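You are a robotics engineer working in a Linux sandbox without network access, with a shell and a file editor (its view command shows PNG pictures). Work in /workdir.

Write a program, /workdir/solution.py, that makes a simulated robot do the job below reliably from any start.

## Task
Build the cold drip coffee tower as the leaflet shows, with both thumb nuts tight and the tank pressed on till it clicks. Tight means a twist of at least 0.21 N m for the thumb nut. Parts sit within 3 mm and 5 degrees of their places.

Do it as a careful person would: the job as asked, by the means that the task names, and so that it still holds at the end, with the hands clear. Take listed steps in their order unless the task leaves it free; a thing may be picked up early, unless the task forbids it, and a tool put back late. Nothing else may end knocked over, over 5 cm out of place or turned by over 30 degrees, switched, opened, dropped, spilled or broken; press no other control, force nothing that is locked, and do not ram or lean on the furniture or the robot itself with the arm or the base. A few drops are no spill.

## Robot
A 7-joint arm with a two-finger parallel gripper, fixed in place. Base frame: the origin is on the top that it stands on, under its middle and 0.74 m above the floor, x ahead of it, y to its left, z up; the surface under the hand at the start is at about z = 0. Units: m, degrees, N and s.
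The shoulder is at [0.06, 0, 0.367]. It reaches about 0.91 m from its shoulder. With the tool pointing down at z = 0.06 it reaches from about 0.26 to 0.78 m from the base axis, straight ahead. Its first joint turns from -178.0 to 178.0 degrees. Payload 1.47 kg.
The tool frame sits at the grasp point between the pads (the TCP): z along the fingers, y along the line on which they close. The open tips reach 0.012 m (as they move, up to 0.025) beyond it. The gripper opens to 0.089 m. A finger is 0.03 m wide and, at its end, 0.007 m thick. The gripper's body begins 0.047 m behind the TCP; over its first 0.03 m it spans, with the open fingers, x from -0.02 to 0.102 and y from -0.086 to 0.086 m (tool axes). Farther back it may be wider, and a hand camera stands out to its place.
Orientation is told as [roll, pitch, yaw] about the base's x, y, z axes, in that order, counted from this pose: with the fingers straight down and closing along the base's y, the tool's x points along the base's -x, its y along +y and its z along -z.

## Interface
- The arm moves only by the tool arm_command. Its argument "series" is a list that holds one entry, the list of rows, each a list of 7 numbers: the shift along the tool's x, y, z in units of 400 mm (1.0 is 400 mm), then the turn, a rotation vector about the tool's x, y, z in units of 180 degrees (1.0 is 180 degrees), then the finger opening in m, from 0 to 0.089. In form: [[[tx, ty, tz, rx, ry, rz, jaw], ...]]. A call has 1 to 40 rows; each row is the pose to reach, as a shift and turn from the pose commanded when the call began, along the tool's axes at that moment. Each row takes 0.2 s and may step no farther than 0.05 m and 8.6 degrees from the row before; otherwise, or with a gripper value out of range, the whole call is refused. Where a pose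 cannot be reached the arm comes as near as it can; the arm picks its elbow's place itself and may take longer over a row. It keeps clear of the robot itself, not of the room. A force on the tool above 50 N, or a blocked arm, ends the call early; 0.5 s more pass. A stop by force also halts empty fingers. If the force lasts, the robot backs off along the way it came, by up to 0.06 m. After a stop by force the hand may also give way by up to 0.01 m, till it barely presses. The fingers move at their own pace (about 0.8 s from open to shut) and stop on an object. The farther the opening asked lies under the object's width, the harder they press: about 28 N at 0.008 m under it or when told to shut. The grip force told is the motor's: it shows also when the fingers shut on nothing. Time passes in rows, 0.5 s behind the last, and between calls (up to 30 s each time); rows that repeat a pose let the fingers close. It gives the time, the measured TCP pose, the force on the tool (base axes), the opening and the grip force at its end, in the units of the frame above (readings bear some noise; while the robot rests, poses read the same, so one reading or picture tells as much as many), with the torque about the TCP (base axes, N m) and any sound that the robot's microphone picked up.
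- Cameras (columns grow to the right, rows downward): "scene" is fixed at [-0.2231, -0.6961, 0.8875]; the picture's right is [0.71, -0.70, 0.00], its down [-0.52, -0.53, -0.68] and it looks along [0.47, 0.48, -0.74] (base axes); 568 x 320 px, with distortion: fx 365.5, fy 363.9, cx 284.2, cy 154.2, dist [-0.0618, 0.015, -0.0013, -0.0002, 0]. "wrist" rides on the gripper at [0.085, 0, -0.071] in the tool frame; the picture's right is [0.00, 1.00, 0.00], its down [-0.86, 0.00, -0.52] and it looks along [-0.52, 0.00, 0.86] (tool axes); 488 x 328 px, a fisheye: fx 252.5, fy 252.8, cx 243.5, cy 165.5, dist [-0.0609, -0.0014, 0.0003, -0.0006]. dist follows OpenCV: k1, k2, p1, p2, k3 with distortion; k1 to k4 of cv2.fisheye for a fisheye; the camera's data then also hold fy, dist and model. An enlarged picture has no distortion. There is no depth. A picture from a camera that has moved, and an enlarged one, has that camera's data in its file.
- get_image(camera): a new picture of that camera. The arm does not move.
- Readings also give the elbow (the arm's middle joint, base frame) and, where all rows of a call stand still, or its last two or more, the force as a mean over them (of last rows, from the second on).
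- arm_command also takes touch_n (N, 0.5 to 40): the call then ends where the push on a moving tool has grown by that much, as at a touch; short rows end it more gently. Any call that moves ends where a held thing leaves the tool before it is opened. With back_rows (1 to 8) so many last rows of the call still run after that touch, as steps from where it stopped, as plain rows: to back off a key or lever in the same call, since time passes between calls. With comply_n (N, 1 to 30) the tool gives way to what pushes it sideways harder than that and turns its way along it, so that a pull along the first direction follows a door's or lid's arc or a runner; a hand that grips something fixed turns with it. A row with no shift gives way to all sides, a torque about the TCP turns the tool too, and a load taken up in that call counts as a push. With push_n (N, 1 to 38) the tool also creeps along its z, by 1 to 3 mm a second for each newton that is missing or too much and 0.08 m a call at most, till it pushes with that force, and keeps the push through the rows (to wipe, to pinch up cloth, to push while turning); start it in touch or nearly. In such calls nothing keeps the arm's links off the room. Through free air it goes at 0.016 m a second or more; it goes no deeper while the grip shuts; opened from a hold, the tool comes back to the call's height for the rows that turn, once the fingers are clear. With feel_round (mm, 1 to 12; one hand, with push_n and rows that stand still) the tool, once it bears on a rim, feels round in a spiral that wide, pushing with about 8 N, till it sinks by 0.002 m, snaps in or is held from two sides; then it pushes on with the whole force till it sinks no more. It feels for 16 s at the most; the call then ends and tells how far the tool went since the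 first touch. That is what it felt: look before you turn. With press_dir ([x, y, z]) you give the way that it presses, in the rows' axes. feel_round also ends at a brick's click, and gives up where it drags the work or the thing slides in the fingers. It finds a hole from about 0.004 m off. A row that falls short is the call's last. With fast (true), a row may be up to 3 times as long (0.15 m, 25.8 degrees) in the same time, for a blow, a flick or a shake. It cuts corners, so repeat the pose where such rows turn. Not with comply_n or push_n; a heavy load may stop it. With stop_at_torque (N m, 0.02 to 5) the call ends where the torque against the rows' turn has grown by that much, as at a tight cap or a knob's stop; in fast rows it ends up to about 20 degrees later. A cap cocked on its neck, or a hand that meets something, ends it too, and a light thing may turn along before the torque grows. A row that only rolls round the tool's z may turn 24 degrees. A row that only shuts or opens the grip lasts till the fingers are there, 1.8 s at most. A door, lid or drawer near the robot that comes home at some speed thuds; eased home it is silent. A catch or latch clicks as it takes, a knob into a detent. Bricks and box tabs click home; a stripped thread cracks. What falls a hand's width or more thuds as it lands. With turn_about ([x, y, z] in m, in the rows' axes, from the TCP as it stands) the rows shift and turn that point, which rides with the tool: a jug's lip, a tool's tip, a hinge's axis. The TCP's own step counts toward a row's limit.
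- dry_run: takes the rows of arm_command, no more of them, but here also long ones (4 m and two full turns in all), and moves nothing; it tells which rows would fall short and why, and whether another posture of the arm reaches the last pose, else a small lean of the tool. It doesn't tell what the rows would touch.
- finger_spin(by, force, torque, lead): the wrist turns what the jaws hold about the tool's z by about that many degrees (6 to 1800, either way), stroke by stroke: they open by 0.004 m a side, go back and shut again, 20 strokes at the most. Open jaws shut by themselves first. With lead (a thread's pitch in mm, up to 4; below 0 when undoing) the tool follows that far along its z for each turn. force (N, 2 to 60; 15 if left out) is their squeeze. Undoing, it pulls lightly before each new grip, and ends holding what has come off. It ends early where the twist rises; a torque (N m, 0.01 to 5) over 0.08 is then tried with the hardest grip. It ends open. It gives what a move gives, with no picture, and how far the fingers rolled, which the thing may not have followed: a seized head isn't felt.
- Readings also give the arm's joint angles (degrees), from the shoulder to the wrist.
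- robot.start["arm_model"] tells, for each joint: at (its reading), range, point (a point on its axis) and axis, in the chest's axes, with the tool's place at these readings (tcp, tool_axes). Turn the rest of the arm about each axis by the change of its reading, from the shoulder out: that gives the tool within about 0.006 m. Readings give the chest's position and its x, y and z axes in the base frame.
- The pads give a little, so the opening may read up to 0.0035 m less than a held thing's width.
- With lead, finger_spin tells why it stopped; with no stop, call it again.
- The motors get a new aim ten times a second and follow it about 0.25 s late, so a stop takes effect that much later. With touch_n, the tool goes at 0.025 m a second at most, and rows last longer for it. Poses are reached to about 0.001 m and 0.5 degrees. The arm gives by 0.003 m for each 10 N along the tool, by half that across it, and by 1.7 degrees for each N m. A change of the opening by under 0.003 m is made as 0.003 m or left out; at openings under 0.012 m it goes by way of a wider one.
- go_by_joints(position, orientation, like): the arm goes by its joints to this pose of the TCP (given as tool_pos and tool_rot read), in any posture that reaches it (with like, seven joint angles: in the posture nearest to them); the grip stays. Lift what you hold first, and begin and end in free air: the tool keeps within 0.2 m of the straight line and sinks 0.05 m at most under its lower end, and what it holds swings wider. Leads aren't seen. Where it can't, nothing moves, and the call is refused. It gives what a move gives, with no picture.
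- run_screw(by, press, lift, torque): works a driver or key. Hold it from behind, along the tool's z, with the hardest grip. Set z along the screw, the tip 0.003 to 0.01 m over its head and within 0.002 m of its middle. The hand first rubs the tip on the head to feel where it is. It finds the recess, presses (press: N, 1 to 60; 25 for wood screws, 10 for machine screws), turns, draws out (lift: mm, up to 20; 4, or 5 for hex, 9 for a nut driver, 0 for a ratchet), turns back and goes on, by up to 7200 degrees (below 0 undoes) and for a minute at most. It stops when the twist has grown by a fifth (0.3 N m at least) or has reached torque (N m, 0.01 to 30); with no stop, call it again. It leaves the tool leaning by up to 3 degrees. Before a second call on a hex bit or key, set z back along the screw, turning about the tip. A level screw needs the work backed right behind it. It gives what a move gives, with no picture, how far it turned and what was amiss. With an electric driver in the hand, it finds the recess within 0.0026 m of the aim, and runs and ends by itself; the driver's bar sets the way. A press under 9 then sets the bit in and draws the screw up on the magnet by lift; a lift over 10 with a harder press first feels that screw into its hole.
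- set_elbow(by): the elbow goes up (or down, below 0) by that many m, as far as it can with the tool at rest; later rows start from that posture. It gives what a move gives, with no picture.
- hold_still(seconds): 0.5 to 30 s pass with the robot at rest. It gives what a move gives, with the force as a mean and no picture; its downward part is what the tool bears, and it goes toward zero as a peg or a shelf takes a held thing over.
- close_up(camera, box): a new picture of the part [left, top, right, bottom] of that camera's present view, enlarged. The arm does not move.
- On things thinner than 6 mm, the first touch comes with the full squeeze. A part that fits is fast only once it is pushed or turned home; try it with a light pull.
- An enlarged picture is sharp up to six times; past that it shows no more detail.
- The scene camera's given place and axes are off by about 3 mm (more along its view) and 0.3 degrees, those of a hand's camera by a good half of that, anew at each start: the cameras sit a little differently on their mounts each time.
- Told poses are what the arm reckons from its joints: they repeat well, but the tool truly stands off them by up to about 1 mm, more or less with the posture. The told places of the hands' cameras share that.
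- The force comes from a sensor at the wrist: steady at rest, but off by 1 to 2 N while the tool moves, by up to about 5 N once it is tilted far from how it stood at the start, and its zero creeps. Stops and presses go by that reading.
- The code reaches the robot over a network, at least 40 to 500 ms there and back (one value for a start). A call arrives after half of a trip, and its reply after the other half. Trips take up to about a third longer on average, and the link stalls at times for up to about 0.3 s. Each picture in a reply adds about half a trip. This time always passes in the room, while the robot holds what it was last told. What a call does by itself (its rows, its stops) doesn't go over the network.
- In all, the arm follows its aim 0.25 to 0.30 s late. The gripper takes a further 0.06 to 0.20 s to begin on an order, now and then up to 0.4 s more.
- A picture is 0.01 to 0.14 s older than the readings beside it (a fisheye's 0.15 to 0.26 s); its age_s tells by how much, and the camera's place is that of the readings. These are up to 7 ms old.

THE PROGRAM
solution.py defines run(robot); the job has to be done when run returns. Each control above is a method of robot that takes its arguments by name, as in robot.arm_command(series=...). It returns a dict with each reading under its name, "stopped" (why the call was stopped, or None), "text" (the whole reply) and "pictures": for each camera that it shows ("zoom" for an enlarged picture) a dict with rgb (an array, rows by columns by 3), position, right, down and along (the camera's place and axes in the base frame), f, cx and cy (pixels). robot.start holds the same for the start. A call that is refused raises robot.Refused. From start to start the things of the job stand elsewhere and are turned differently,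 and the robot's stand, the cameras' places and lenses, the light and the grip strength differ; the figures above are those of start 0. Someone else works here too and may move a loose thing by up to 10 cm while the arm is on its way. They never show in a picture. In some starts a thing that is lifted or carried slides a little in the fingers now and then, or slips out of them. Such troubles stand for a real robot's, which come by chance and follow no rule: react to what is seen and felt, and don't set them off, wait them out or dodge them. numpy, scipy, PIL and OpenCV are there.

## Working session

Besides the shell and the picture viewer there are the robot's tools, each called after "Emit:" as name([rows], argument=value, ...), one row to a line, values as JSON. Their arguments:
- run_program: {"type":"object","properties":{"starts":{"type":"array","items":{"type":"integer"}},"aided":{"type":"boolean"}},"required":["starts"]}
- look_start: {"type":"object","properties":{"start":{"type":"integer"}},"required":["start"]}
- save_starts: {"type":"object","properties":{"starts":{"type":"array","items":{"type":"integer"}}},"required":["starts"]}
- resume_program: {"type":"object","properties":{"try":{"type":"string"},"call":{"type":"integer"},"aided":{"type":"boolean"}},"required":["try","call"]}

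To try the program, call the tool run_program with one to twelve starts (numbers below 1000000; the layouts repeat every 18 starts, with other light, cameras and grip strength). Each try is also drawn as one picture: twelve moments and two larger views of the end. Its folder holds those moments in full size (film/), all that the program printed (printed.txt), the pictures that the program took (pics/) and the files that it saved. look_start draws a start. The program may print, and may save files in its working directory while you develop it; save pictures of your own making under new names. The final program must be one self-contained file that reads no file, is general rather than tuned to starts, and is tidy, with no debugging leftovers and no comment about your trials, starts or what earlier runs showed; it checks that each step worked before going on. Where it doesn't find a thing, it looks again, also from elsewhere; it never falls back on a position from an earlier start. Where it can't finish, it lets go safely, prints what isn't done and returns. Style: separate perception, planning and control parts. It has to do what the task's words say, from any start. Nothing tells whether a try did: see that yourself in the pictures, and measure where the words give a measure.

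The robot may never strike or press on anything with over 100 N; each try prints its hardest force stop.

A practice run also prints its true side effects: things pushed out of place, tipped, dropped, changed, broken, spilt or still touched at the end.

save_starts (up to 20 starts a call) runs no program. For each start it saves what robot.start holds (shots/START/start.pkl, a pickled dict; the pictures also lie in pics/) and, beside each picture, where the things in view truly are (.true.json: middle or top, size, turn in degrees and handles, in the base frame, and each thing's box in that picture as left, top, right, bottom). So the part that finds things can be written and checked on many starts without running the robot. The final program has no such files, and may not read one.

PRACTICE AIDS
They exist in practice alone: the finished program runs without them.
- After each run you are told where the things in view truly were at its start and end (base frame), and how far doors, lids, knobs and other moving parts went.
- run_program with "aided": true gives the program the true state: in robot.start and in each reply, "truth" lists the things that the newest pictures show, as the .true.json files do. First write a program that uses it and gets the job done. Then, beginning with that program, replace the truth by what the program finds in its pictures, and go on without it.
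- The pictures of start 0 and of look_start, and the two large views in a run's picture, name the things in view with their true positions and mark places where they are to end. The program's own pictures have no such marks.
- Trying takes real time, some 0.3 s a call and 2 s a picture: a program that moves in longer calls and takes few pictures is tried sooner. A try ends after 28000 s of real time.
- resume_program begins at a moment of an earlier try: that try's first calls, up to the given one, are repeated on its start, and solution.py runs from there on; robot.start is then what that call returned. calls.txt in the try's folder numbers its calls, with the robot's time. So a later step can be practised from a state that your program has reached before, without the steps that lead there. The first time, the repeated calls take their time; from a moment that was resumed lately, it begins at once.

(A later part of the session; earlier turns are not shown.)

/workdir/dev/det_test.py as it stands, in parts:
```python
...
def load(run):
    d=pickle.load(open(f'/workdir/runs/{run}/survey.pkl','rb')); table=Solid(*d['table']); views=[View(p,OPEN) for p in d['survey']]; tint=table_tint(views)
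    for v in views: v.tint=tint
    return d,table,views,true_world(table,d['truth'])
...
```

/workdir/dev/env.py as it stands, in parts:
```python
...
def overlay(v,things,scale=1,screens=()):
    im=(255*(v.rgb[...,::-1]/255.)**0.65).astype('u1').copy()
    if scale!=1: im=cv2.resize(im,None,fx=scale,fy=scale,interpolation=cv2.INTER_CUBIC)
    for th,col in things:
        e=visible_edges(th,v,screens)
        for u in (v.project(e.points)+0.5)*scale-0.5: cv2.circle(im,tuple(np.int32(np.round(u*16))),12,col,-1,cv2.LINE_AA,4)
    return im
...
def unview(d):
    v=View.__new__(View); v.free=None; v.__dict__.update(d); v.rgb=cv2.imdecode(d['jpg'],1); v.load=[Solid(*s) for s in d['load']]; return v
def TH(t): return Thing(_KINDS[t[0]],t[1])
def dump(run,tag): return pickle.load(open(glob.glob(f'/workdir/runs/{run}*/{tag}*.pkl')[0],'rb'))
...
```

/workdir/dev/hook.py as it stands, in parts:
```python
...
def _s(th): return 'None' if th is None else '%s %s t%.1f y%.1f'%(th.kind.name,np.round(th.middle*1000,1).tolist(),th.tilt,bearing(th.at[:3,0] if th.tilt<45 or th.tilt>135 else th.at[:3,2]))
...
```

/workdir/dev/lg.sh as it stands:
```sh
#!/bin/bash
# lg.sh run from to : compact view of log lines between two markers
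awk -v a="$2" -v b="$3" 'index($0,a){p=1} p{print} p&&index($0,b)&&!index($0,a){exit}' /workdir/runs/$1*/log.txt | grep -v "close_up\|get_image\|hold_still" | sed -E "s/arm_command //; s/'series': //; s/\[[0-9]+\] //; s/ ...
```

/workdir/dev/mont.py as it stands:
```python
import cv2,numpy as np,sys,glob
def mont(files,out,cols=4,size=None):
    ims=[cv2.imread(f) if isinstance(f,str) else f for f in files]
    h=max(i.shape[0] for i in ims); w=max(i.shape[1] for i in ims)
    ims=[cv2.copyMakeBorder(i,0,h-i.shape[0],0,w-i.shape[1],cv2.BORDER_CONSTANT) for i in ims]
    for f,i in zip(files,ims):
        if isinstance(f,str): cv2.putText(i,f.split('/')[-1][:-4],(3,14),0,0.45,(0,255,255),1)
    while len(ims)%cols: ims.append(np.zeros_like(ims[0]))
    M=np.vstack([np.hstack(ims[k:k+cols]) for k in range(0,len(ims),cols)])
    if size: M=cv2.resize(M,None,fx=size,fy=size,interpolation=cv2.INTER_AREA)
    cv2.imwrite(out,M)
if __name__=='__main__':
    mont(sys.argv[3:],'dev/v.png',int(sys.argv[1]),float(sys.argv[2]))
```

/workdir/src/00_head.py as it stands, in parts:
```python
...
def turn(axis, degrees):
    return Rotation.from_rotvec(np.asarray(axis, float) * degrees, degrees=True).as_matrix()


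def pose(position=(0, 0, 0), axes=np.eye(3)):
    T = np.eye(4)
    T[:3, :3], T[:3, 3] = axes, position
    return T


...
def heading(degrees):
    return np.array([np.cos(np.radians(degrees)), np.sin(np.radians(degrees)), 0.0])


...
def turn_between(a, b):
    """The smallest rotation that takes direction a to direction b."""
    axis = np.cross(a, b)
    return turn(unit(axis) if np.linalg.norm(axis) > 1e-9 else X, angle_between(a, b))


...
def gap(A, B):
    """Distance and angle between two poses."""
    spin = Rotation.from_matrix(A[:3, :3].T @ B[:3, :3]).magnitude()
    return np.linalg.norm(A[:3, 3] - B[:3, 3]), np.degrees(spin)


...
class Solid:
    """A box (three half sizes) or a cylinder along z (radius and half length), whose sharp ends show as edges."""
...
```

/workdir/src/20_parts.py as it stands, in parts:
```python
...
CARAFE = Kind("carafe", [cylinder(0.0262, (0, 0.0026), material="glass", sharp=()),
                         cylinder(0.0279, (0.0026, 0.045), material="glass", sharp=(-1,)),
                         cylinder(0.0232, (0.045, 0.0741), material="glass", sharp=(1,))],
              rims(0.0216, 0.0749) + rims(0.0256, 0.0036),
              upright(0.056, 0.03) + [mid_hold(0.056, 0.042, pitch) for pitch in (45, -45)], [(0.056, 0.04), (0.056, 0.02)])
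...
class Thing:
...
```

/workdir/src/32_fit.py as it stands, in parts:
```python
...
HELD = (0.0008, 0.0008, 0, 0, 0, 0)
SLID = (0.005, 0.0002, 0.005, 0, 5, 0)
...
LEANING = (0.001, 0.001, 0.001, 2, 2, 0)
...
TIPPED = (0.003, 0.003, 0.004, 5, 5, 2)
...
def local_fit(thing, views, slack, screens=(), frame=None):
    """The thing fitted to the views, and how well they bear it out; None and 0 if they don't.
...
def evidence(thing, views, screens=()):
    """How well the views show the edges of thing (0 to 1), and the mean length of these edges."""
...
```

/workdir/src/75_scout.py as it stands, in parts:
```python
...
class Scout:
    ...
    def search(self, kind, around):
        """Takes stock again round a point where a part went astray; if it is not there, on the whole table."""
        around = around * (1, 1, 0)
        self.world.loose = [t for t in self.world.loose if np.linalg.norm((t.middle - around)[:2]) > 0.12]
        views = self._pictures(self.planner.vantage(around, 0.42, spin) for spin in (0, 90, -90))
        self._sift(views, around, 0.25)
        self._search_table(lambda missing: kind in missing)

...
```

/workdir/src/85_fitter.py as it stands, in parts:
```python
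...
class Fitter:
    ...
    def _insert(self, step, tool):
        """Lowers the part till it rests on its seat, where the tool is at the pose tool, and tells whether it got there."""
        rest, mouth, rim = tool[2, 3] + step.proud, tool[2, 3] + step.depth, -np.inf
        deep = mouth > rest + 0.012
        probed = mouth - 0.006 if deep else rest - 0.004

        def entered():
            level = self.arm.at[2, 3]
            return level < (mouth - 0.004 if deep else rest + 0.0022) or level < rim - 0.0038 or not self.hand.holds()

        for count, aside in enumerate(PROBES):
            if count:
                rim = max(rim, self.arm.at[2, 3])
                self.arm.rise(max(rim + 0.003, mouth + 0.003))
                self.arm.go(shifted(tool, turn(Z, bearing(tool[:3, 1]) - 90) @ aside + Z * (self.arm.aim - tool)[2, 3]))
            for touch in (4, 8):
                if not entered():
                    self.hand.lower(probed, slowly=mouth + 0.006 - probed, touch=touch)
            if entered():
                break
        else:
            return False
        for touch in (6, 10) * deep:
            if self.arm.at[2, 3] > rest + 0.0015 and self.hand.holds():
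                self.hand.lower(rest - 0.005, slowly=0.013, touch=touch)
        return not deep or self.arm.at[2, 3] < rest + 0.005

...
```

```bash
cd /workdir && sed -i 's/        for touch in (6, 10) \* deep:/        for touch in (6, 10) if deep else ():/' src/85_fitter.py && grep -h "_verify.*carafe" runs/01[67]*/log.txt | sed -E 's/.*deg (carafe[^T]*)TRUE.*(\(.small carafe[^)]*\)).*/\1 \2/'; ls runs/017_start72/ | grep -v "^d[0-9]" | tr '\n' ' '; dev/lg.sh 017_start72 "=== STEP 2" "=== STEP 3" 200 | tail -12
```

```text
carafe [270.3, -160.0, 59.1] t0.0 y75.7   ('small carafe', [0.27, -0.16, 0.059], 0)
carafe [242.2, 224.8, 59.7] t0.0 y102.3   ('small carafe', [0.242, 0.224, 0.059], 0)
carafe [314.4, -187.1, 59.7] t0.0 y88.4   ('small carafe', [0.315, -0.187, 0.059], 0)
carafe [289.5, -135.8, 61.9] t0.0 y6.4   ('small carafe', [0.29, -0.136, 0.063], 8)
carafe [268.1, -253.0, 59.9] t0.0 y91.9   ('small carafe', [0.268, -0.254, 0.06], 1)
carafe [277.0, -114.7, 59.6] t0.0 y51.6   ('small carafe', [0.277, -0.115, 0.059], 0)
carafe [298.2, -111.8, 59.6] t0.0 y95.7   ('small carafe', [0.298, -0.111, 0.059], 0)
carafe [413.7, -119.2, 60.1] t0.0 y24.0   ('small carafe', [0.414, -0.118, 0.059], 0)
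carafe [259.4, -67.0, 59.2] t0.0 y78.5   ('small carafe', [0.259, -0.066, 0.059], 0)
carafe [278.4, -90.1, 60.0] t0.0 y81.5   ('small carafe', [0.278, -0.09, 0.059], 0)
calls.txt end.pkl film film.png log.txt pics printed.txt solution.py state00.pkl state01.pkl state02.pkl state03.pkl state04.pkl state05.pkl state06.pkl state07.pkl state08.pkl state09.pkl state10.pkl state11.pkl state12.pkl state13.pkl state14.pkl state15.pkl # d054 check w0.80 ev0.64 len0.85 d [-0.2,-0.1,-0] 0.0deg carafe [303.7,-99.6,310.6] t0.1 y156.6  T[0.309,-0.102,0.313],2)]
# d055 check w0.81 ev0.65 len0.84 d [-0.1,-0.1,-0] 0.1deg carafe [303.8,-99.5,310.6] t0.1 y156.6  T[0.309,-0.102,0.313],2)]
# in hand [-5.2,-0,53.6] [0.024,0.001,-1]
204 {'2 rows->[0,40,-0.5,-0,-0,0.2,44]'} 353.0 [0.2916,-0.138,0.3277] [0,1.4,156.7] [0.1,0.7,-1.1] [-0.12,0.02,0] 0.056 28.1 
205 {'6 rows->[-5.6,-0.2,238.5,0,0,0,44]','touch_n': 4} 363.5 [0.292,-0.1375,0.0893] [0,1.4,156.8] [0.2,0.4,-1.2] [-0.06,0.02,0] 0.056 27.6 
206 {'11 rows->[-0.4,-0,16,0,0,0,44]','touch_n': 4} 366.1 [0.2919,-0.1378,0.0785] [0,1.5,156.7] [-0.2,0.8,0] [-0.12,-0.01,0] 0.056 27.7 stopped in row 9: TOUCH
# insert True [0.3,-0.4,1.9]
207 {'1 rows->[0,0,0,0,0,0,74]'} 367.6 [0.2919,-0.1379,0.0784] [0,1.5,156.8] [0,0.5,-0.5] [-0.09,0,0] 0.0744 0.0 mean force: [-0.08,0.56,-0.43]
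208 {'1 rows->[0.6,0,-25,0,0,0,74]'} 368.7 [0.2912,-0.1379,0.1032] [0,1.6,156.7] [0.2,-0.1,-0.6] [0,0.02,-0.01] 0.0744 0.0 
# d056 _verify w0.63 ev0.58 len0.89 d [1.6,-0,1.5] 0.0deg carafe [289.5,-135.8,61.9] t0.0 y6.4  T[0.29,-0.136,0.063],8)]
211 {'6 rows->[5.3,0.2,-223.7,0,0,0,74]'} 372.9 [0.2913,-0.1381,0.3267] [0.1,1.6,156.7] [0.2,0,-0.6] [0,0.02,-0.01] 0.0744 0.0 
# === STEP 3 wide-hole shelf call 211
```

```bash
cd /workdir && export OMP_NUM_THREADS=1 OPENBLAS_NUM_THREADS=1 && dev/lg.sh 017_start72 "=== STEP 2" "=== STEP 3" 150 | grep "^#" | head -12; cat > /tmp/t12.py <<'EOF'
exec(open('/workdir/dev/env.py').read())
ims=[]
for tag in ('d054','d056'):
    d=dump('017_start72',tag); th=TH(d['thing']); vs=[unview(v) for v in d['views']]; sc=[Solid(*s) for s in d['screens']]
    fits=[]
    for name,sl,fr in (('held',HELD,pose(th.middle,turn_between(Z,th.middle-vs[0].eye))),('slid',SLID,d['tool'])) if tag=='d054' else (('lean',LEANING,None),('tipped',TIPPED,None)):
        s,w=local_fit(th,vs,sl,sc,fr); print(tag,name,'%.2f'%w,_s(s),evidence(s or th,vs,sc)); fits.append(s or th)
    if tag=='d056':
        best=[]
        for yaw in range(0,360,45):
            t=Thing(CARAFE,pose(th.at[:3,3]+Z*0.0035,turn(heading(yaw),8))); s,w=local_fit(t,vs,(0.002,0.002,0.0005,1.5,1.5,0),sc); best.append((w,s)); print('  ',yaw,'%.2f'%w,_s(s))
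        fits[1]=max(best,key=lambda x:x[0])[1]
    for f in fits: im=overlay(vs[0],[(f,(0,255,0))],screens=sc); ims.append(cv2.resize(im,(350,350)))
cv2.imwrite('dev/v.png',np.hstack(ims))
EOF
python3 /tmp/t12.py
```

```text
# === STEP 2 carafe call 175
# move 0.6s carafe [260,-360.2,37.2] t0.0 y-0.0 hold 0 room 60.0 spot None
# d047 _sight w0.87 ev0.60 len0.90 d [0,0.9,-0.6] 0.0deg carafe [260.1,-359.3,36.6] t0.0 y120.0  T[0.261,-0.36,0.037],0)]
# d048 _sight w0.84 ev0.58 len0.90 d [0.3,0.1,0.7] 0.0deg carafe [260.4,-360.1,37.9] t0.0 y120.0  T[0.261,-0.36,0.037],0)]
# d049 take w0.87 ev0.64 len0.83 d [0.3,-0.5,0.3] 0.0deg carafe [260.7,-360.5,38.2] t0.0 y120.0  T[0.261,-0.36,0.037],0)]
# d050 take w0.86 ev0.63 len0.83 d [0.1,-0.1,0.1] 0.0deg carafe [260.8,-360.6,38.3] t0.0 y120.0  T[0.261,-0.36,0.037],0)]
# d051 check w0.82 ev0.63 len0.83 d [-0.1,-0.1,0] 0.0deg carafe [260.9,-361,158.2] t0.0 y120.0  T[0.261,-0.361,0.157],0)]
# d052 check w0.88 ev0.61 len0.85 d [-2.7,4.6,-2.7] 1.6deg carafe [258.3,-356.4,155.5] t1.6 y120.0  T[0.261,-0.361,0.157],0)]
# in hand [-5.2,-0,53.6] [0.024,0.001,-1]
# d053 _sight_seat w1.44 ev0.96 len0.11 d [-0,-0,0.5] 0.2deg rods [288,-135.8,122.4] t0.0 y6.4  T[0.288,-0.136,0.122],0)]
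# d054 check w0.80 ev0.64 len0.85 d [-0.2,-0.1,-0] 0.0deg carafe [303.7,-99.6,310.6] t0.1 y156.6  T[0.309,-0.102,0.313],2)]
# d055 check w0.81 ev0.65 len0.84 d [-0.1,-0.1,-0] 0.1deg carafe [303.8,-99.5,310.6] t0.1 y156.6  T[0.309,-0.102,0.313],2)]
d054 held 0.85 carafe [303.4, -99.9, 310.9] t0.1 y156.6 (np.float64(0.6775502215682985), np.float64(0.630075))
d054 slid 0.96 carafe [308.5, -101.3, 313.4] t1.4 y156.6 (np.float64(0.8583212595723522), np.float64(0.630075))
d056 lean 0.66 carafe [287.9, -135.7, 61.6] t1.6 y6.4 (np.float64(0.5867071294556329), np.float64(0.653325))
d056 tipped 0.95 carafe [290.0, -136.4, 63.0] t7.7 y6.6 (np.float64(0.9033715230148978), np.float64(0.653325))
   0 0.62 carafe [290.1, -141.3, 63.9] t9.0 y0.0
   45 0.75 carafe [289.5, -135.7, 63.7] t8.5 y0.3
   90 0.67 carafe [293.1, -136.3, 63.5] t6.9 y-0.2
   135 0.64 carafe [293.2, -135.2, 64.2] t7.7 y-0.3
   180 0.65 carafe [285.9, -128.9, 63.3] t6.3 y-0.0
   225 0.65 carafe [283.0, -129.9, 63.5] t7.1 y0.2
   270 0.70 carafe [281.2, -135.4, 63.4] t6.1 y0.0
   315 0.66 carafe [281.3, -134.0, 63.8] t8.1 y-0.3
```

View /workdir/dev/v.png

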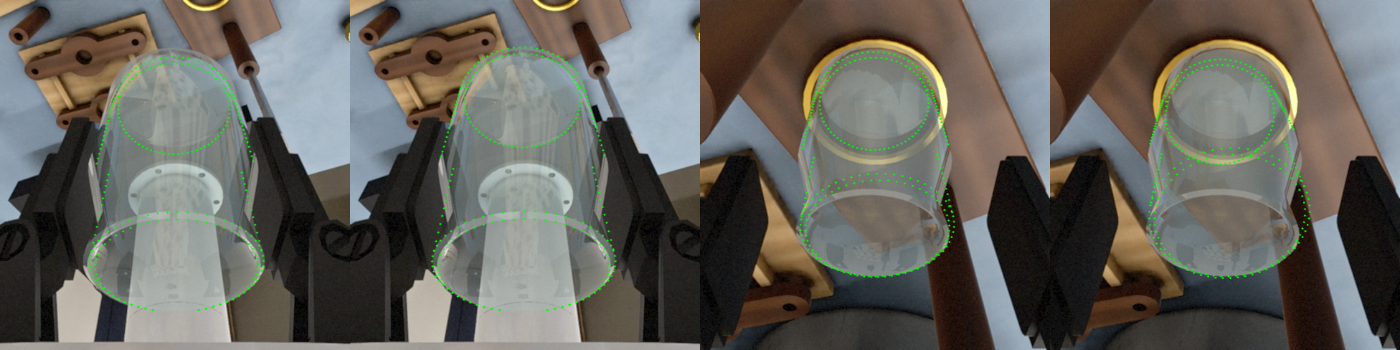

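```bash
cd /workdir && export OMP_NUM_THREADS=1 OPENBLAS_NUM_THREADS=1 && cat > dev/slide_test.py <<'EOF'
exec(open('/workdir/dev/env.py').read())
import re
def job(a):
    f,line=a; d=pickle.load(open(f,'rb')); th=TH(d['thing']); vs=[unview(v) for v in d['views']]
    m=re.search(r"\('[^']*(?:%s)[^']*', (\[[^\]]*\])"%th.kind.name.split()[-1],line.split('TRUE')[-1])
    if not vs or not m or d['slack'][0]>0.002: return None
    true=np.array(eval(m.group(1))); R=d['tool'][:3,:3]
    held,firm=local_fit(th,vs,HELD,frame=pose(th.middle,turn_between(Z,th.middle-vs[0].eye))); slid,loose=local_fit(th,vs,SLID,frame=d['tool'])
    ev=lambda t:0 if t is None else evidence(t,vs)[0]
    err=lambda t:np.full(3,99.) if t is None else (t.middle-true)@R*1e3
    return f[14:16]+f[17:21],th.kind.name[:7],err(th),err(held),err(slid),firm,loose,ev(held),ev(slid),99 if held is None else gap(held.at,th.at)[0]*1e3
jobs=[]
for lg in sorted(glob.glob(f'runs/{sys.argv[1]}*/log.txt')):
    for l in open(lg):
        if re.match(r'# d\d+ check',l): jobs.append((glob.glob(lg[:-7]+l.split()[1]+'_check.pkl')[0],l))
from multiprocessing import Pool
with Pool(2) as p: R=[r for r in p.map(job,jobs,4) if r]
pickle.dump(R,open('/tmp/slide.pkl','wb')); print(len(R))
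n=lambda e:np.hypot(e[0],e[2])
for r in R:
    if r[6]-r[5]>0.035 or n(r[3])>2.7: print(r[0],r[1],'prior %.1f held %.1f slid %.1f'%(n(r[2]),n(r[3]),n(r[4])),'dw %.2f dev %.2f ev %.2f moved %.1f'%(r[6]-r[5],r[8]-r[7],r[7],r[9]))
EOF
time python3 dev/slide_test.py 017
```

```text
221
72d054 carafe prior 6.2 held 6.3 slid 0.8 dw 0.11 dev 0.18 ev 0.68 moved 0.8
72d064 wide-ho prior 1.1 held 1.1 slid 0.6 dw 0.10 dev 0.09 ev 0.73 moved 1.0
72d071 grounds prior 17.7 held 140.0 slid 0.8 dw 1.29 dev 0.87 ev 0.00 moved 99.0
72d081 stem fi prior 0.5 held 0.5 slid 2.6 dw 0.04 dev 0.03 ev 0.94 moved 0.2
72d091 short s prior 0.5 held 0.7 slid 0.4 dw 0.04 dev 0.03 ev 0.95 moved 0.4
72d138 collar prior 3.2 held 3.2 slid 2.1 dw -0.00 dev -0.00 ev 0.99 moved 0.1
72d178 drip va prior 0.3 held 0.3 slid 1.6 dw 0.05 dev 0.04 ev 0.93 moved 0.2
73d040 long sl prior 1.2 held 1.2 slid 7.4 dw 0.10 dev 0.09 ev 0.86 moved 0.5
73d044 long sl prior 6.8 held 6.5 slid 0.5 dw 0.08 dev 0.05 ev 0.94 moved 0.6
73d051 carafe prior 3.5 held 3.5 slid 1.0 dw 0.13 dev 0.16 ev 0.67 moved 0.3
73d054 carafe prior 3.1 held 3.1 slid 0.5 dw 0.14 dev 0.16 ev 0.70 moved 0.4
73d079 grounds prior 0.6 held 0.6 slid 0.5 dw 0.05 dev 0.05 ev 0.89 moved 0.1
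74d055 carafe prior 2.2 held 2.2 slid 0.7 dw 0.05 dev 0.07 ev 0.77 moved 0.7
74d058 carafe prior 2.1 held 2.1 slid 0.5 dw 0.09 dev 0.10 ev 0.76 moved 0.8
74d075 grounds prior 0.6 held 0.6 slid 0.6 dw 0.08 dev 0.07 ev 0.84 moved 0.0
75d022 long sl prior 3.2 held 3.2 slid 2.2 dw 0.12 dev 0.12 ev 0.87 moved 0.1
75d026 long sl prior 2.0 held 1.8 slid 1.2 dw 0.13 dev 0.11 ev 0.84 moved 0.4
75d038 long sl prior 1.2 held 1.0 slid 5.7 dw 0.09 dev 0.10 ev 0.88 moved 0.5
75d048 carafe prior 3.9 held 3.9 slid 1.1 dw 0.13 dev 0.18 ev 0.69 moved 0.2
75d055 wide-ho prior 5.3 held 140.0 slid 140.0 dw 0.00 dev 0.00 ev 0.00 moved 99.0
75d058 wide-ho prior 5.8 held 140.0 slid 140.0 dw 0.00 dev 0.00 ev 0.00 moved 99.0
75d078 stem fi prior 0.5 held 1.0 slid 2.0 dw 0.04 dev 0.03 ev 0.90 moved 0.5
75d121 collar prior 3.4 held 3.4 slid 2.8 dw -0.00 dev 0.00 ev 0.98 moved 0.1
75d190 lid prior 6.4 held 140.0 slid 140.0 dw 0.00 dev 0.00 ev 0.00 moved 99.0
75d193 lid prior 6.0 held 6.0 slid 5.5 dw 0.00 dev -0.00 ev 0.74 moved 0.1
75d196 lid prior 4.2 held 140.0 slid 2.5 dw 1.33 dev 0.90 ev 0.00 moved 99.0
79d026 long sl prior 1.7 held 1.7 slid 4.2 dw 0.10 dev 0.11 ev 0.87 moved 0.4
79d044 carafe prior 2.0 held 1.9 slid 0.1 dw 0.15 dev 0.17 ev 0.67 moved 0.8
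79d052 carafe prior 1.6 held 1.6 slid 0.6 dw 0.07 dev 0.08 ev 0.79 moved 0.6
79d055 carafe prior 4.0 held 4.0 slid 1.1 dw 0.14 dev 0.17 ev 0.67 moved 0.3
79d072 grounds prior 0.6 held 0.6 slid 0.5 dw 0.07 dev 0.07 ev 0.81 moved 0.0
79d075 grounds prior 0.2 held 0.2 slid 0.8 dw 0.04 dev 0.03 ev 0.85 moved 0.0
79d092 short s prior 3.6 held 3.5 slid 3.7 dw 0.04 dev 0.03 ev 0.95 moved 0.2
79d096 short s prior 3.0 held 3.0 slid 0.6 dw 0.18 dev 0.16 ev 0.83 moved 0.6
79d120 small-h prior 0.7 held 0.5 slid 1.4 dw 0.27 dev 0.21 ev 0.71 moved 0.4
79d127 collar prior 0.5 held 0.1 slid 1.9 dw 0.08 dev 0.07 ev 0.92 moved 0.5
79d180 drip va prior 1.6 held 0.6 slid 1.3 dw 0.12 dev 0.10 ev 0.84 moved 1.1
83d028 long sl prior 1.9 held 2.2 slid 1.3 dw 0.05 dev 0.05 ev 0.95 moved 0.8
85d023 long sl prior 1.8 held 1.7 slid 1.0 dw 0.06 dev 0.06 ev 0.92 moved 0.2
85d027 long sl prior 1.8 held 1.7 slid 0.9 dw 0.09 dev 0.09 ev 0.90 moved 0.1
85d045 carafe prior 3.9 held 3.9 slid 0.7 dw 0.15 dev 0.18 ev 0.68 moved 0.1
85d048 carafe prior 2.9 held 2.9 slid 0.2 dw 0.10 dev 0.13 ev 0.72 moved 0.5
85d055 wide-ho prior 6.2 held 140.0 slid 140.0 dw 0.00 dev 0.00 ev 0.00 moved 99.0
85d058 wide-ho prior 6.4 held 140.0 slid 140.0 dw 0.00 dev 0.00 ev 0.00 moved 99.0
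85d065 grounds prior 1.2 held 1.2 slid 1.0 dw 0.04 dev 0.03 ev 0.83 moved 0.1
85d068 grounds prior 1.2 held 1.2 slid 1.4 dw 0.07 dev 0.07 ev 0.86 moved 0.0
85d075 stem fi prior 0.3 held 0.3 slid 2.7 dw 0.05 dev 0.04 ev 0.93 moved 0.3
85d117 collar prior 3.0 held 2.4 slid 3.7 dw 0.11 dev 0.08 ev 0.86 moved 0.9
85d121 collar prior 2.8 held 2.8 slid 9.4 dw -0.05 dev -0.10 ev 1.00 moved 0.6
85d132 collar prior 0.2 held 2.1 slid 1.5 dw 0.08 dev 0.02 ev 0.94 moved 2.0
85d163 thumb n prior 3.1 held 3.1 slid 2.2 dw 0.01 dev 0.00 ev 0.99 moved 0.2
85d201 lid prior 1.2 held 1.2 slid 1.3 dw 0.05 dev 0.05 ev 0.89 moved 0.1
85d204 lid prior 1.9 held 1.6 slid 1.4 dw 0.05 dev 0.03 ev 0.87 moved 0.7
87d026 long sl prior 1.8 held 1.8 slid 4.9 dw 0.05 dev 0.09 ev 0.87 moved 0.3
87d033 long sl prior 3.2 held 3.2 slid 5.3 dw 0.07 dev 0.08 ev 0.86 moved 0.3
87d037 long sl prior 5.6 held 5.6 slid 5.3 dw -0.00 dev -0.01 ev 0.95 moved 0.3
87d044 carafe prior 2.3 held 2.3 slid 0.3 dw 0.06 dev 0.10 ev 0.70 moved 0.9
87d047 carafe prior 3.0 held 3.0 slid 0.7 dw 0.15 dev 0.18 ev 0.68 moved 0.9
87d057 wide-ho prior 0.6 held 0.8 slid 1.5 dw 0.04 dev 0.03 ev 0.84 moved 0.2
87d106 small-h prior 1.3 held 1.2 slid 1.4 dw 0.05 dev 0.04 ev 0.88 moved 0.2
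87d120 collar prior 3.3 held 3.2 slid 6.6 dw 0.02 dev -0.10 ev 0.95 moved 0.8
89d038 long sl prior 1.0 held 1.0 slid 6.5 dw 0.15 dev 0.16 ev 0.80 moved 0.4
89d042 long sl prior 5.8 held 5.7 slid 5.8 dw 0.00 dev 0.00 ev 0.96 moved 0.1
89d046 long sl prior 6.0 held 5.4 slid 0.6 dw 0.01 dev -0.00 ev 0.95 moved 0.8
89d048 long sl prior 5.0 held 4.1 slid 0.5 dw 0.07 dev 0.05 ev 0.95 moved 1.5
real	0m20.837s
user	0m38.256s
sys	0m1.528s
```

```bash
cd /workdir && wc -l src/* && ls runs | tail -30
```

```text
   205 src/00_head.py
   138 src/10_robot.py
   330 src/20_parts.py
   137 src/30_view.py
   203 src/32_fit.py
   180 src/35_detect.py
    51 src/40_camera.py
   313 src/50_plan.py
   100 src/70_arm.py
   148 src/75_scout.py
   173 src/80_hand.py
   162 src/85_fitter.py
   102 src/90_build.py
  2242 total
010_start32
011_start39
011_start53
012_start18
013_start56
013_start58
013_start59
013_start61
013_start62
013_start63
013_start64
013_start66
013_start67
013_start70
014_start23
015_start23
016_start23
016_start28
016_start30
017_start72
017_start73
017_start74
017_start75
017_start79
017_start83
017_start85
017_start87
017_start88
017_start89
019_start72
```

```bash
cd /workdir && cat src/85_fitter.py src/90_build.py
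```

```text
# ======================================================================================
# Control: building parts in
# ======================================================================================

# Small steps aside, along the tool's x and y, at which a part that meets a rim is tried.
PROBES = sorted((0.0012 * (a * X + b * heading(60)) for a in range(-2, 3) for b in range(-2, 3) if abs(a + b) < 3),
                key=lambda aside: np.linalg.norm(aside * (1, 1.25, 0) + 0.0001 * X))


class Fitter:
    """Brings the part in the hand onto its seat, fastens it, and looks whether it sits right."""
    TIGHT, PITCH, STROKE = 0.3, 1.25, 140

    def __init__(self, hand):
        self.hand, self.arm, self.camera, self.planner, self.world = hand, hand.arm, hand.camera, hand.planner, hand.world

    def _side_looks(self, spots):
        """Enlarged pictures of the spots (a point and a margin each) from both sides of the present pose."""
        hover, views = self.arm.aim, []
        aside = unit(hover[:3, 1] * (1, 1, 0)) * 0.04
        for look in [T for T in (shifted(hover, aside), shifted(hover, -aside))
                     if self.planner.can_shift(self.arm.joints, T, self.hand.points)] or [hover]:
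            self.arm.go(look)
            views += [self.camera.zoom(point, margin, self.hand.part.solids) for point, margin in spots]
        return views

    def _sight_seat(self, step):
        """The step's seat, as the camera shows it from here. The tower is moved as far as it is seen to have moved."""
        base, mate = self.world.base, self.world.mate(step)
        mouth = apply(step.seat(mate), Z * step.depth)
        if mate is base:
            model, floor = Thing(RODS, base.at), 0.172
            views = self._side_looks([(apply(base.at, (x, 0, ROD_TOP - 0.008)), 0.024) for x in (-ROD_X, ROD_X)])
        else:
            model, floor = mate, mouth[2] - 0.03
            views = self._side_looks([(mouth, 0.04)])
        screens = [box((-2, 2), (-2, 2), (-1, floor))] + [s for t in self.world.built if t is not mate for s in t.solids]
        seen, _ = local_fit(model, views, SHIFTED, screens)
        if seen is None:
            raise TowerShifted(f"the {mate.kind.name} is not where it was")
        self.world.move_tower(seen.at @ inverse(model.at) @ base.at)
        seat = step.seat(Thing(mate.kind, seen.at))
        if step.x:
            rod = Thing(ROD, seen.at @ pose(X * step.x))
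            seat = shifted(seat, (local_fit(rod, views, SEATED, screens)[0] or rod).middle - rod.middle)
        return seat

    def _insert(self, step, tool):
        """Lowers the part till it rests on its seat, where the tool is at the pose tool, and tells whether it got there."""
        rest, mouth, rim = tool[2, 3] + step.proud, tool[2, 3] + step.depth, -np.inf
        deep = mouth > rest + 0.012
        probed = mouth - 0.006 if deep else rest - 0.004

        def entered():
            level = self.arm.at[2, 3]
            return level < (mouth - 0.004 if deep else rest + 0.0022) or level < rim - 0.0038 or not self.hand.holds()

        for count, aside in enumerate(PROBES):
            if count:
                rim = max(rim, self.arm.at[2, 3])
                self.arm.rise(max(rim + 0.003, mouth + 0.003))
                self.arm.go(shifted(tool, turn(Z, bearing(tool[:3, 1]) - 90) @ aside + Z * (self.arm.aim - tool)[2, 3]))
            for touch in (4, 8):
                if not entered():
                    self.hand.lower(probed, slowly=mouth + 0.006 - probed, touch=touch)
            if entered():
                break
        else:
            return False
        for touch in (6, 10) if deep else ():
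            if self.arm.at[2, 3] > rest + 0.0015 and self.hand.holds():
                self.hand.lower(rest - 0.005, slowly=0.013, touch=touch)
        return not deep or self.arm.at[2, 3] < rest + 0.005

    def _press(self, clicks):
        """Presses the tank on, ever harder, till more than that many clicks have been heard; tells whether they have."""
        for force in (12, 24, 32, 38, 38):
            if self.arm.clicks == clicks and self.hand.holds():
                self.arm.push_down(force)
        return self.arm.clicks > clicks

    def build_in(self, step):
        """Brings the part in the hand to its seat, and lets go of it there."""
        seat = step.seat(self.world.mate(step))
        way = self.planner.place(self.hand.part, seat, self.hand.hold, TOWER_TOP)
        if way is None:
            raise Trouble(f"the {step.kind.name} is not held so that it can be built in")
        clicks = self.arm.clicks
        for _ in range(2):
            self.arm.travel(way.joints, self.hand.points)
            sighted = self._sight_seat(step)
            self.hand.check()
            if self.hand.sits_badly():
                raise Trouble(f"the {step.kind.name} has slid in the fingers")
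            tool = sighted @ inverse(seat) @ way.at @ self.hand.hold.tool
            self.arm.go(shifted(tool, Z * (way.poses[0] - way.poses[-1])[2, 3]))
            self.hand.free_level = self.arm.aim[2, 3]
            if self._insert(step, tool) and (step.kind is not TANK or self._press(clicks)):
                break
            self.hand.withdraw()
        else:
            raise Trouble(f"the {step.kind.name} does not go onto its seat")
        hover = self.hand.free_level
        self.hand.let_go(way.jaw)
        self.hand.free_level = max(hover, self.hand.free_level)
        return sighted

    def _nut_grip(self, nut, rise=0.0):
        """The tool's pose at the start of a stroke."""
        axes = tool_axes(bearing(nut.middle - SHOULDER) + 180 + self.STROKE / 2)
        return pose(nut.at[:3, 3] + Z * (NUT.fitting[0].tool[2, 3] + rise), axes)

    def reach_nut(self, nut):
        """Brings the open fingers from elsewhere round a nut that sits on its rod."""
        jaw = NUT.fitting[0].width + 0.018
        joints = self.planner.posture(self._nut_grip(nut, 0.08), hand_points(jaw)[::3])
        if joints is None:
            raise Trouble("the hand cannot get at the thumb nut")
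        self.arm.set_jaw(jaw)
        self.arm.travel(joints, hand_points(jaw)[::3])
        self.hand.free_level = self.arm.aim[2, 3]
        self.hand.lower(self._nut_grip(nut)[2, 3], slowly=0.02)

    def tighten(self, seat, level):
        """Turns the nut that sits level over seat till it is tight. Each stroke is set on it by sight."""
        nut = Thing(NUT, shifted(seat, Z * level))
        for _ in range(30):
            views = [self.hand.look(nut)]
            self.arm.go(self._nut_grip(nut))
            views.append(self.hand.look(nut))
            seen, _ = local_fit(nut, views, SEATED)
            seen = seen or local_fit(nut, views, LOOSENED)[0]
            if seen is None:
                raise Astray("the thumb nut is not on its rod", nut.middle)
            if gap(self._nut_grip(seen), self.arm.aim)[0] > 0.0006:
                self.arm.go(self._nut_grip(seen))
            if self.arm.spin(self.STROKE, self.TIGHT, self.PITCH) and seen.at[2, 3] < seat[2, 3] + 0.0025:
                return shifted(seat, (seen.at - seat)[:3, 3] * (1, 1, 0))
            nut = Thing(NUT, shifted(seen.at, -Z * 0.001 * self.PITCH * self.STROKE / 360))
        raise Trouble("the thumb nut does not get tight")

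    def sits_right(self, step, seat, views):
        """Whether the views show the part on its seat; if so it is entered as built."""
        part = Thing(step.kind, seat)
        seen, _ = local_fit(part, views, SEATED if step.x or not step.kind.round else LEANING, self.world.standing())
        if seen is None:
            return False
        off = seen.middle - part.middle
        if np.hypot(*off[:2]) > (0.0045 if step.x else 0.003) or abs(off[2]) > 0.0025 or seen.tilt > 3.5:
            return False
        self.world.built.append(Thing(step.kind, shifted(seat, off * (1, 1, 0))))
        return True

    def leave(self, step, seat):
        """Takes the open hand up and away, and tells whether the part is seen on its seat on the way."""
        part = Thing(step.kind, seat)
        self.arm.rise(self.arm.aim[2, 3] + 0.02)
        views = [self.hand.look(part)]
        self.hand.withdraw()
        return self.sits_right(step, seat, views + [self.hand.look(part)])


# ======================================================================================
# Control: the job
# ======================================================================================

class Builder:
    """Carries out the leaflet's steps, and gets over what goes wrong in them."""

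    def __init__(self, robot):
        pictures = robot.start["pictures"]
        self.world = World(find_table([View(pictures["scene"]), View(pictures["wrist"], robot.start["opening"])]))
        self.planner = Planner(Kinematics(robot.start), self.world)
        self.arm = Arm(robot, self.planner)
        self.camera = Camera(robot, self.arm)
        self.scout = Scout(self.arm, self.camera, self.planner)
        self.hand = Hand(self.arm, self.camera, self.planner)
        self.fitter = Fitter(self.hand)

    def _finish(self, step, seat, level):
        """Fastens a part that the open fingers stand round, level over its seat, and leaves it."""
        if step.kind is NUT:
            seat = self.fitter.tighten(seat, level)
        if not self.fitter.leave(step, seat):
            raise Astray(f"the {step.kind.name} is not on its seat", seat[:3, 3])

    def _attempt(self, step):
        """Makes the next move toward the step's end."""
        if not self.world.loose_of(step.kind):
            self.scout.search(step.kind, self.world.base.middle)
        if not self.world.loose_of(step.kind):
            raise Trouble(f"the {step.kind.name} is not to be found")
        move = self.planner.move(self.world.loose_of(step.kind), step.seat(self.world.mate(step)))
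        self.hand.take(move)
        if move.spot is not None:
            self.hand.set_down(move.spot)
        elif self.hand.sits_badly():
            raise Trouble(f"the {step.kind.name} has slid in the fingers")
        else:
            self._finish(step, self.fitter.build_in(step), step.proud)

    def _look_at_seat(self, step):
        """Looks from two sides for a part that was lost over its seat, and tells whether it is there.

        One that sits right is entered as built; a nut on its rod is tightened; one that sits badly is entered as loose."""
        seat = step.seat(self.world.mate(step))
        part = Thing(step.kind, shifted(seat, Z * step.proud / 2))
        views = self.scout.views_round(part)
        if step.kind not in (NUT, TANK) and self.fitter.sits_right(step, seat, views):
            return True
        seen, _ = local_fit(part, views, LOOSENED if step.x else TIPPED, self.world.standing())
        if seen is not None and step.kind is NUT:
            self.fitter.reach_nut(seen)
            self._finish(step, seat, (seen.at - seat)[2, 3])
        elif seen is not None:
            self.world.loose.append(seen)
        return seen is not None

    def _recover(self, step, trouble):
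        """Gets the hand free and the world right again."""
        around = getattr(trouble, "around", None)
        self.arm.rest()
        if self.hand.hold is not None and not self.hand.holds():
            around = self.hand.let_go(self.hand.hold.width + 0.01).middle
        self.hand.empty()
        seat = step.seat(self.world.mate(step))
        over_seat = around is not None and np.linalg.norm((around - seat[:3, 3])[:2]) < 0.05
        if isinstance(trouble, TowerShifted) or over_seat:
            self.scout.find_tower()
        if around is not None and not (over_seat and self._look_at_seat(step)):
            self.scout.search(step.kind, around)

    def do(self, step):
        done, troubles = len(self.world.built) + 1, []
        for _ in range(12):
            try:
                if troubles:
                    self._recover(step, troubles.pop())
                if len(self.world.built) < done:
                    self._attempt(step)
            except Trouble as trouble:
                print(f"Trying again: {trouble}.")
                troubles.append(trouble)
            if len(self.world.built) == done:
                return
        raise Trouble(f"the {step.kind.name} could not be built in")


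def run(robot):
    builder = None
    try:
        builder = Builder(robot)
        builder.scout.explore()
        for step in STEPS:
            builder.do(step)
        print("The tower is built.")
    except (Trouble, robot.Refused) as trouble:
        left = STEPS[len(builder.world.built) if builder else 0:]
        print(f"Stopped: {trouble}. Not built in: {', '.join(step.kind.name for step in left)}.")
    if builder:
        with suppress(Trouble, robot.Refused):
            builder.hand.empty()
```

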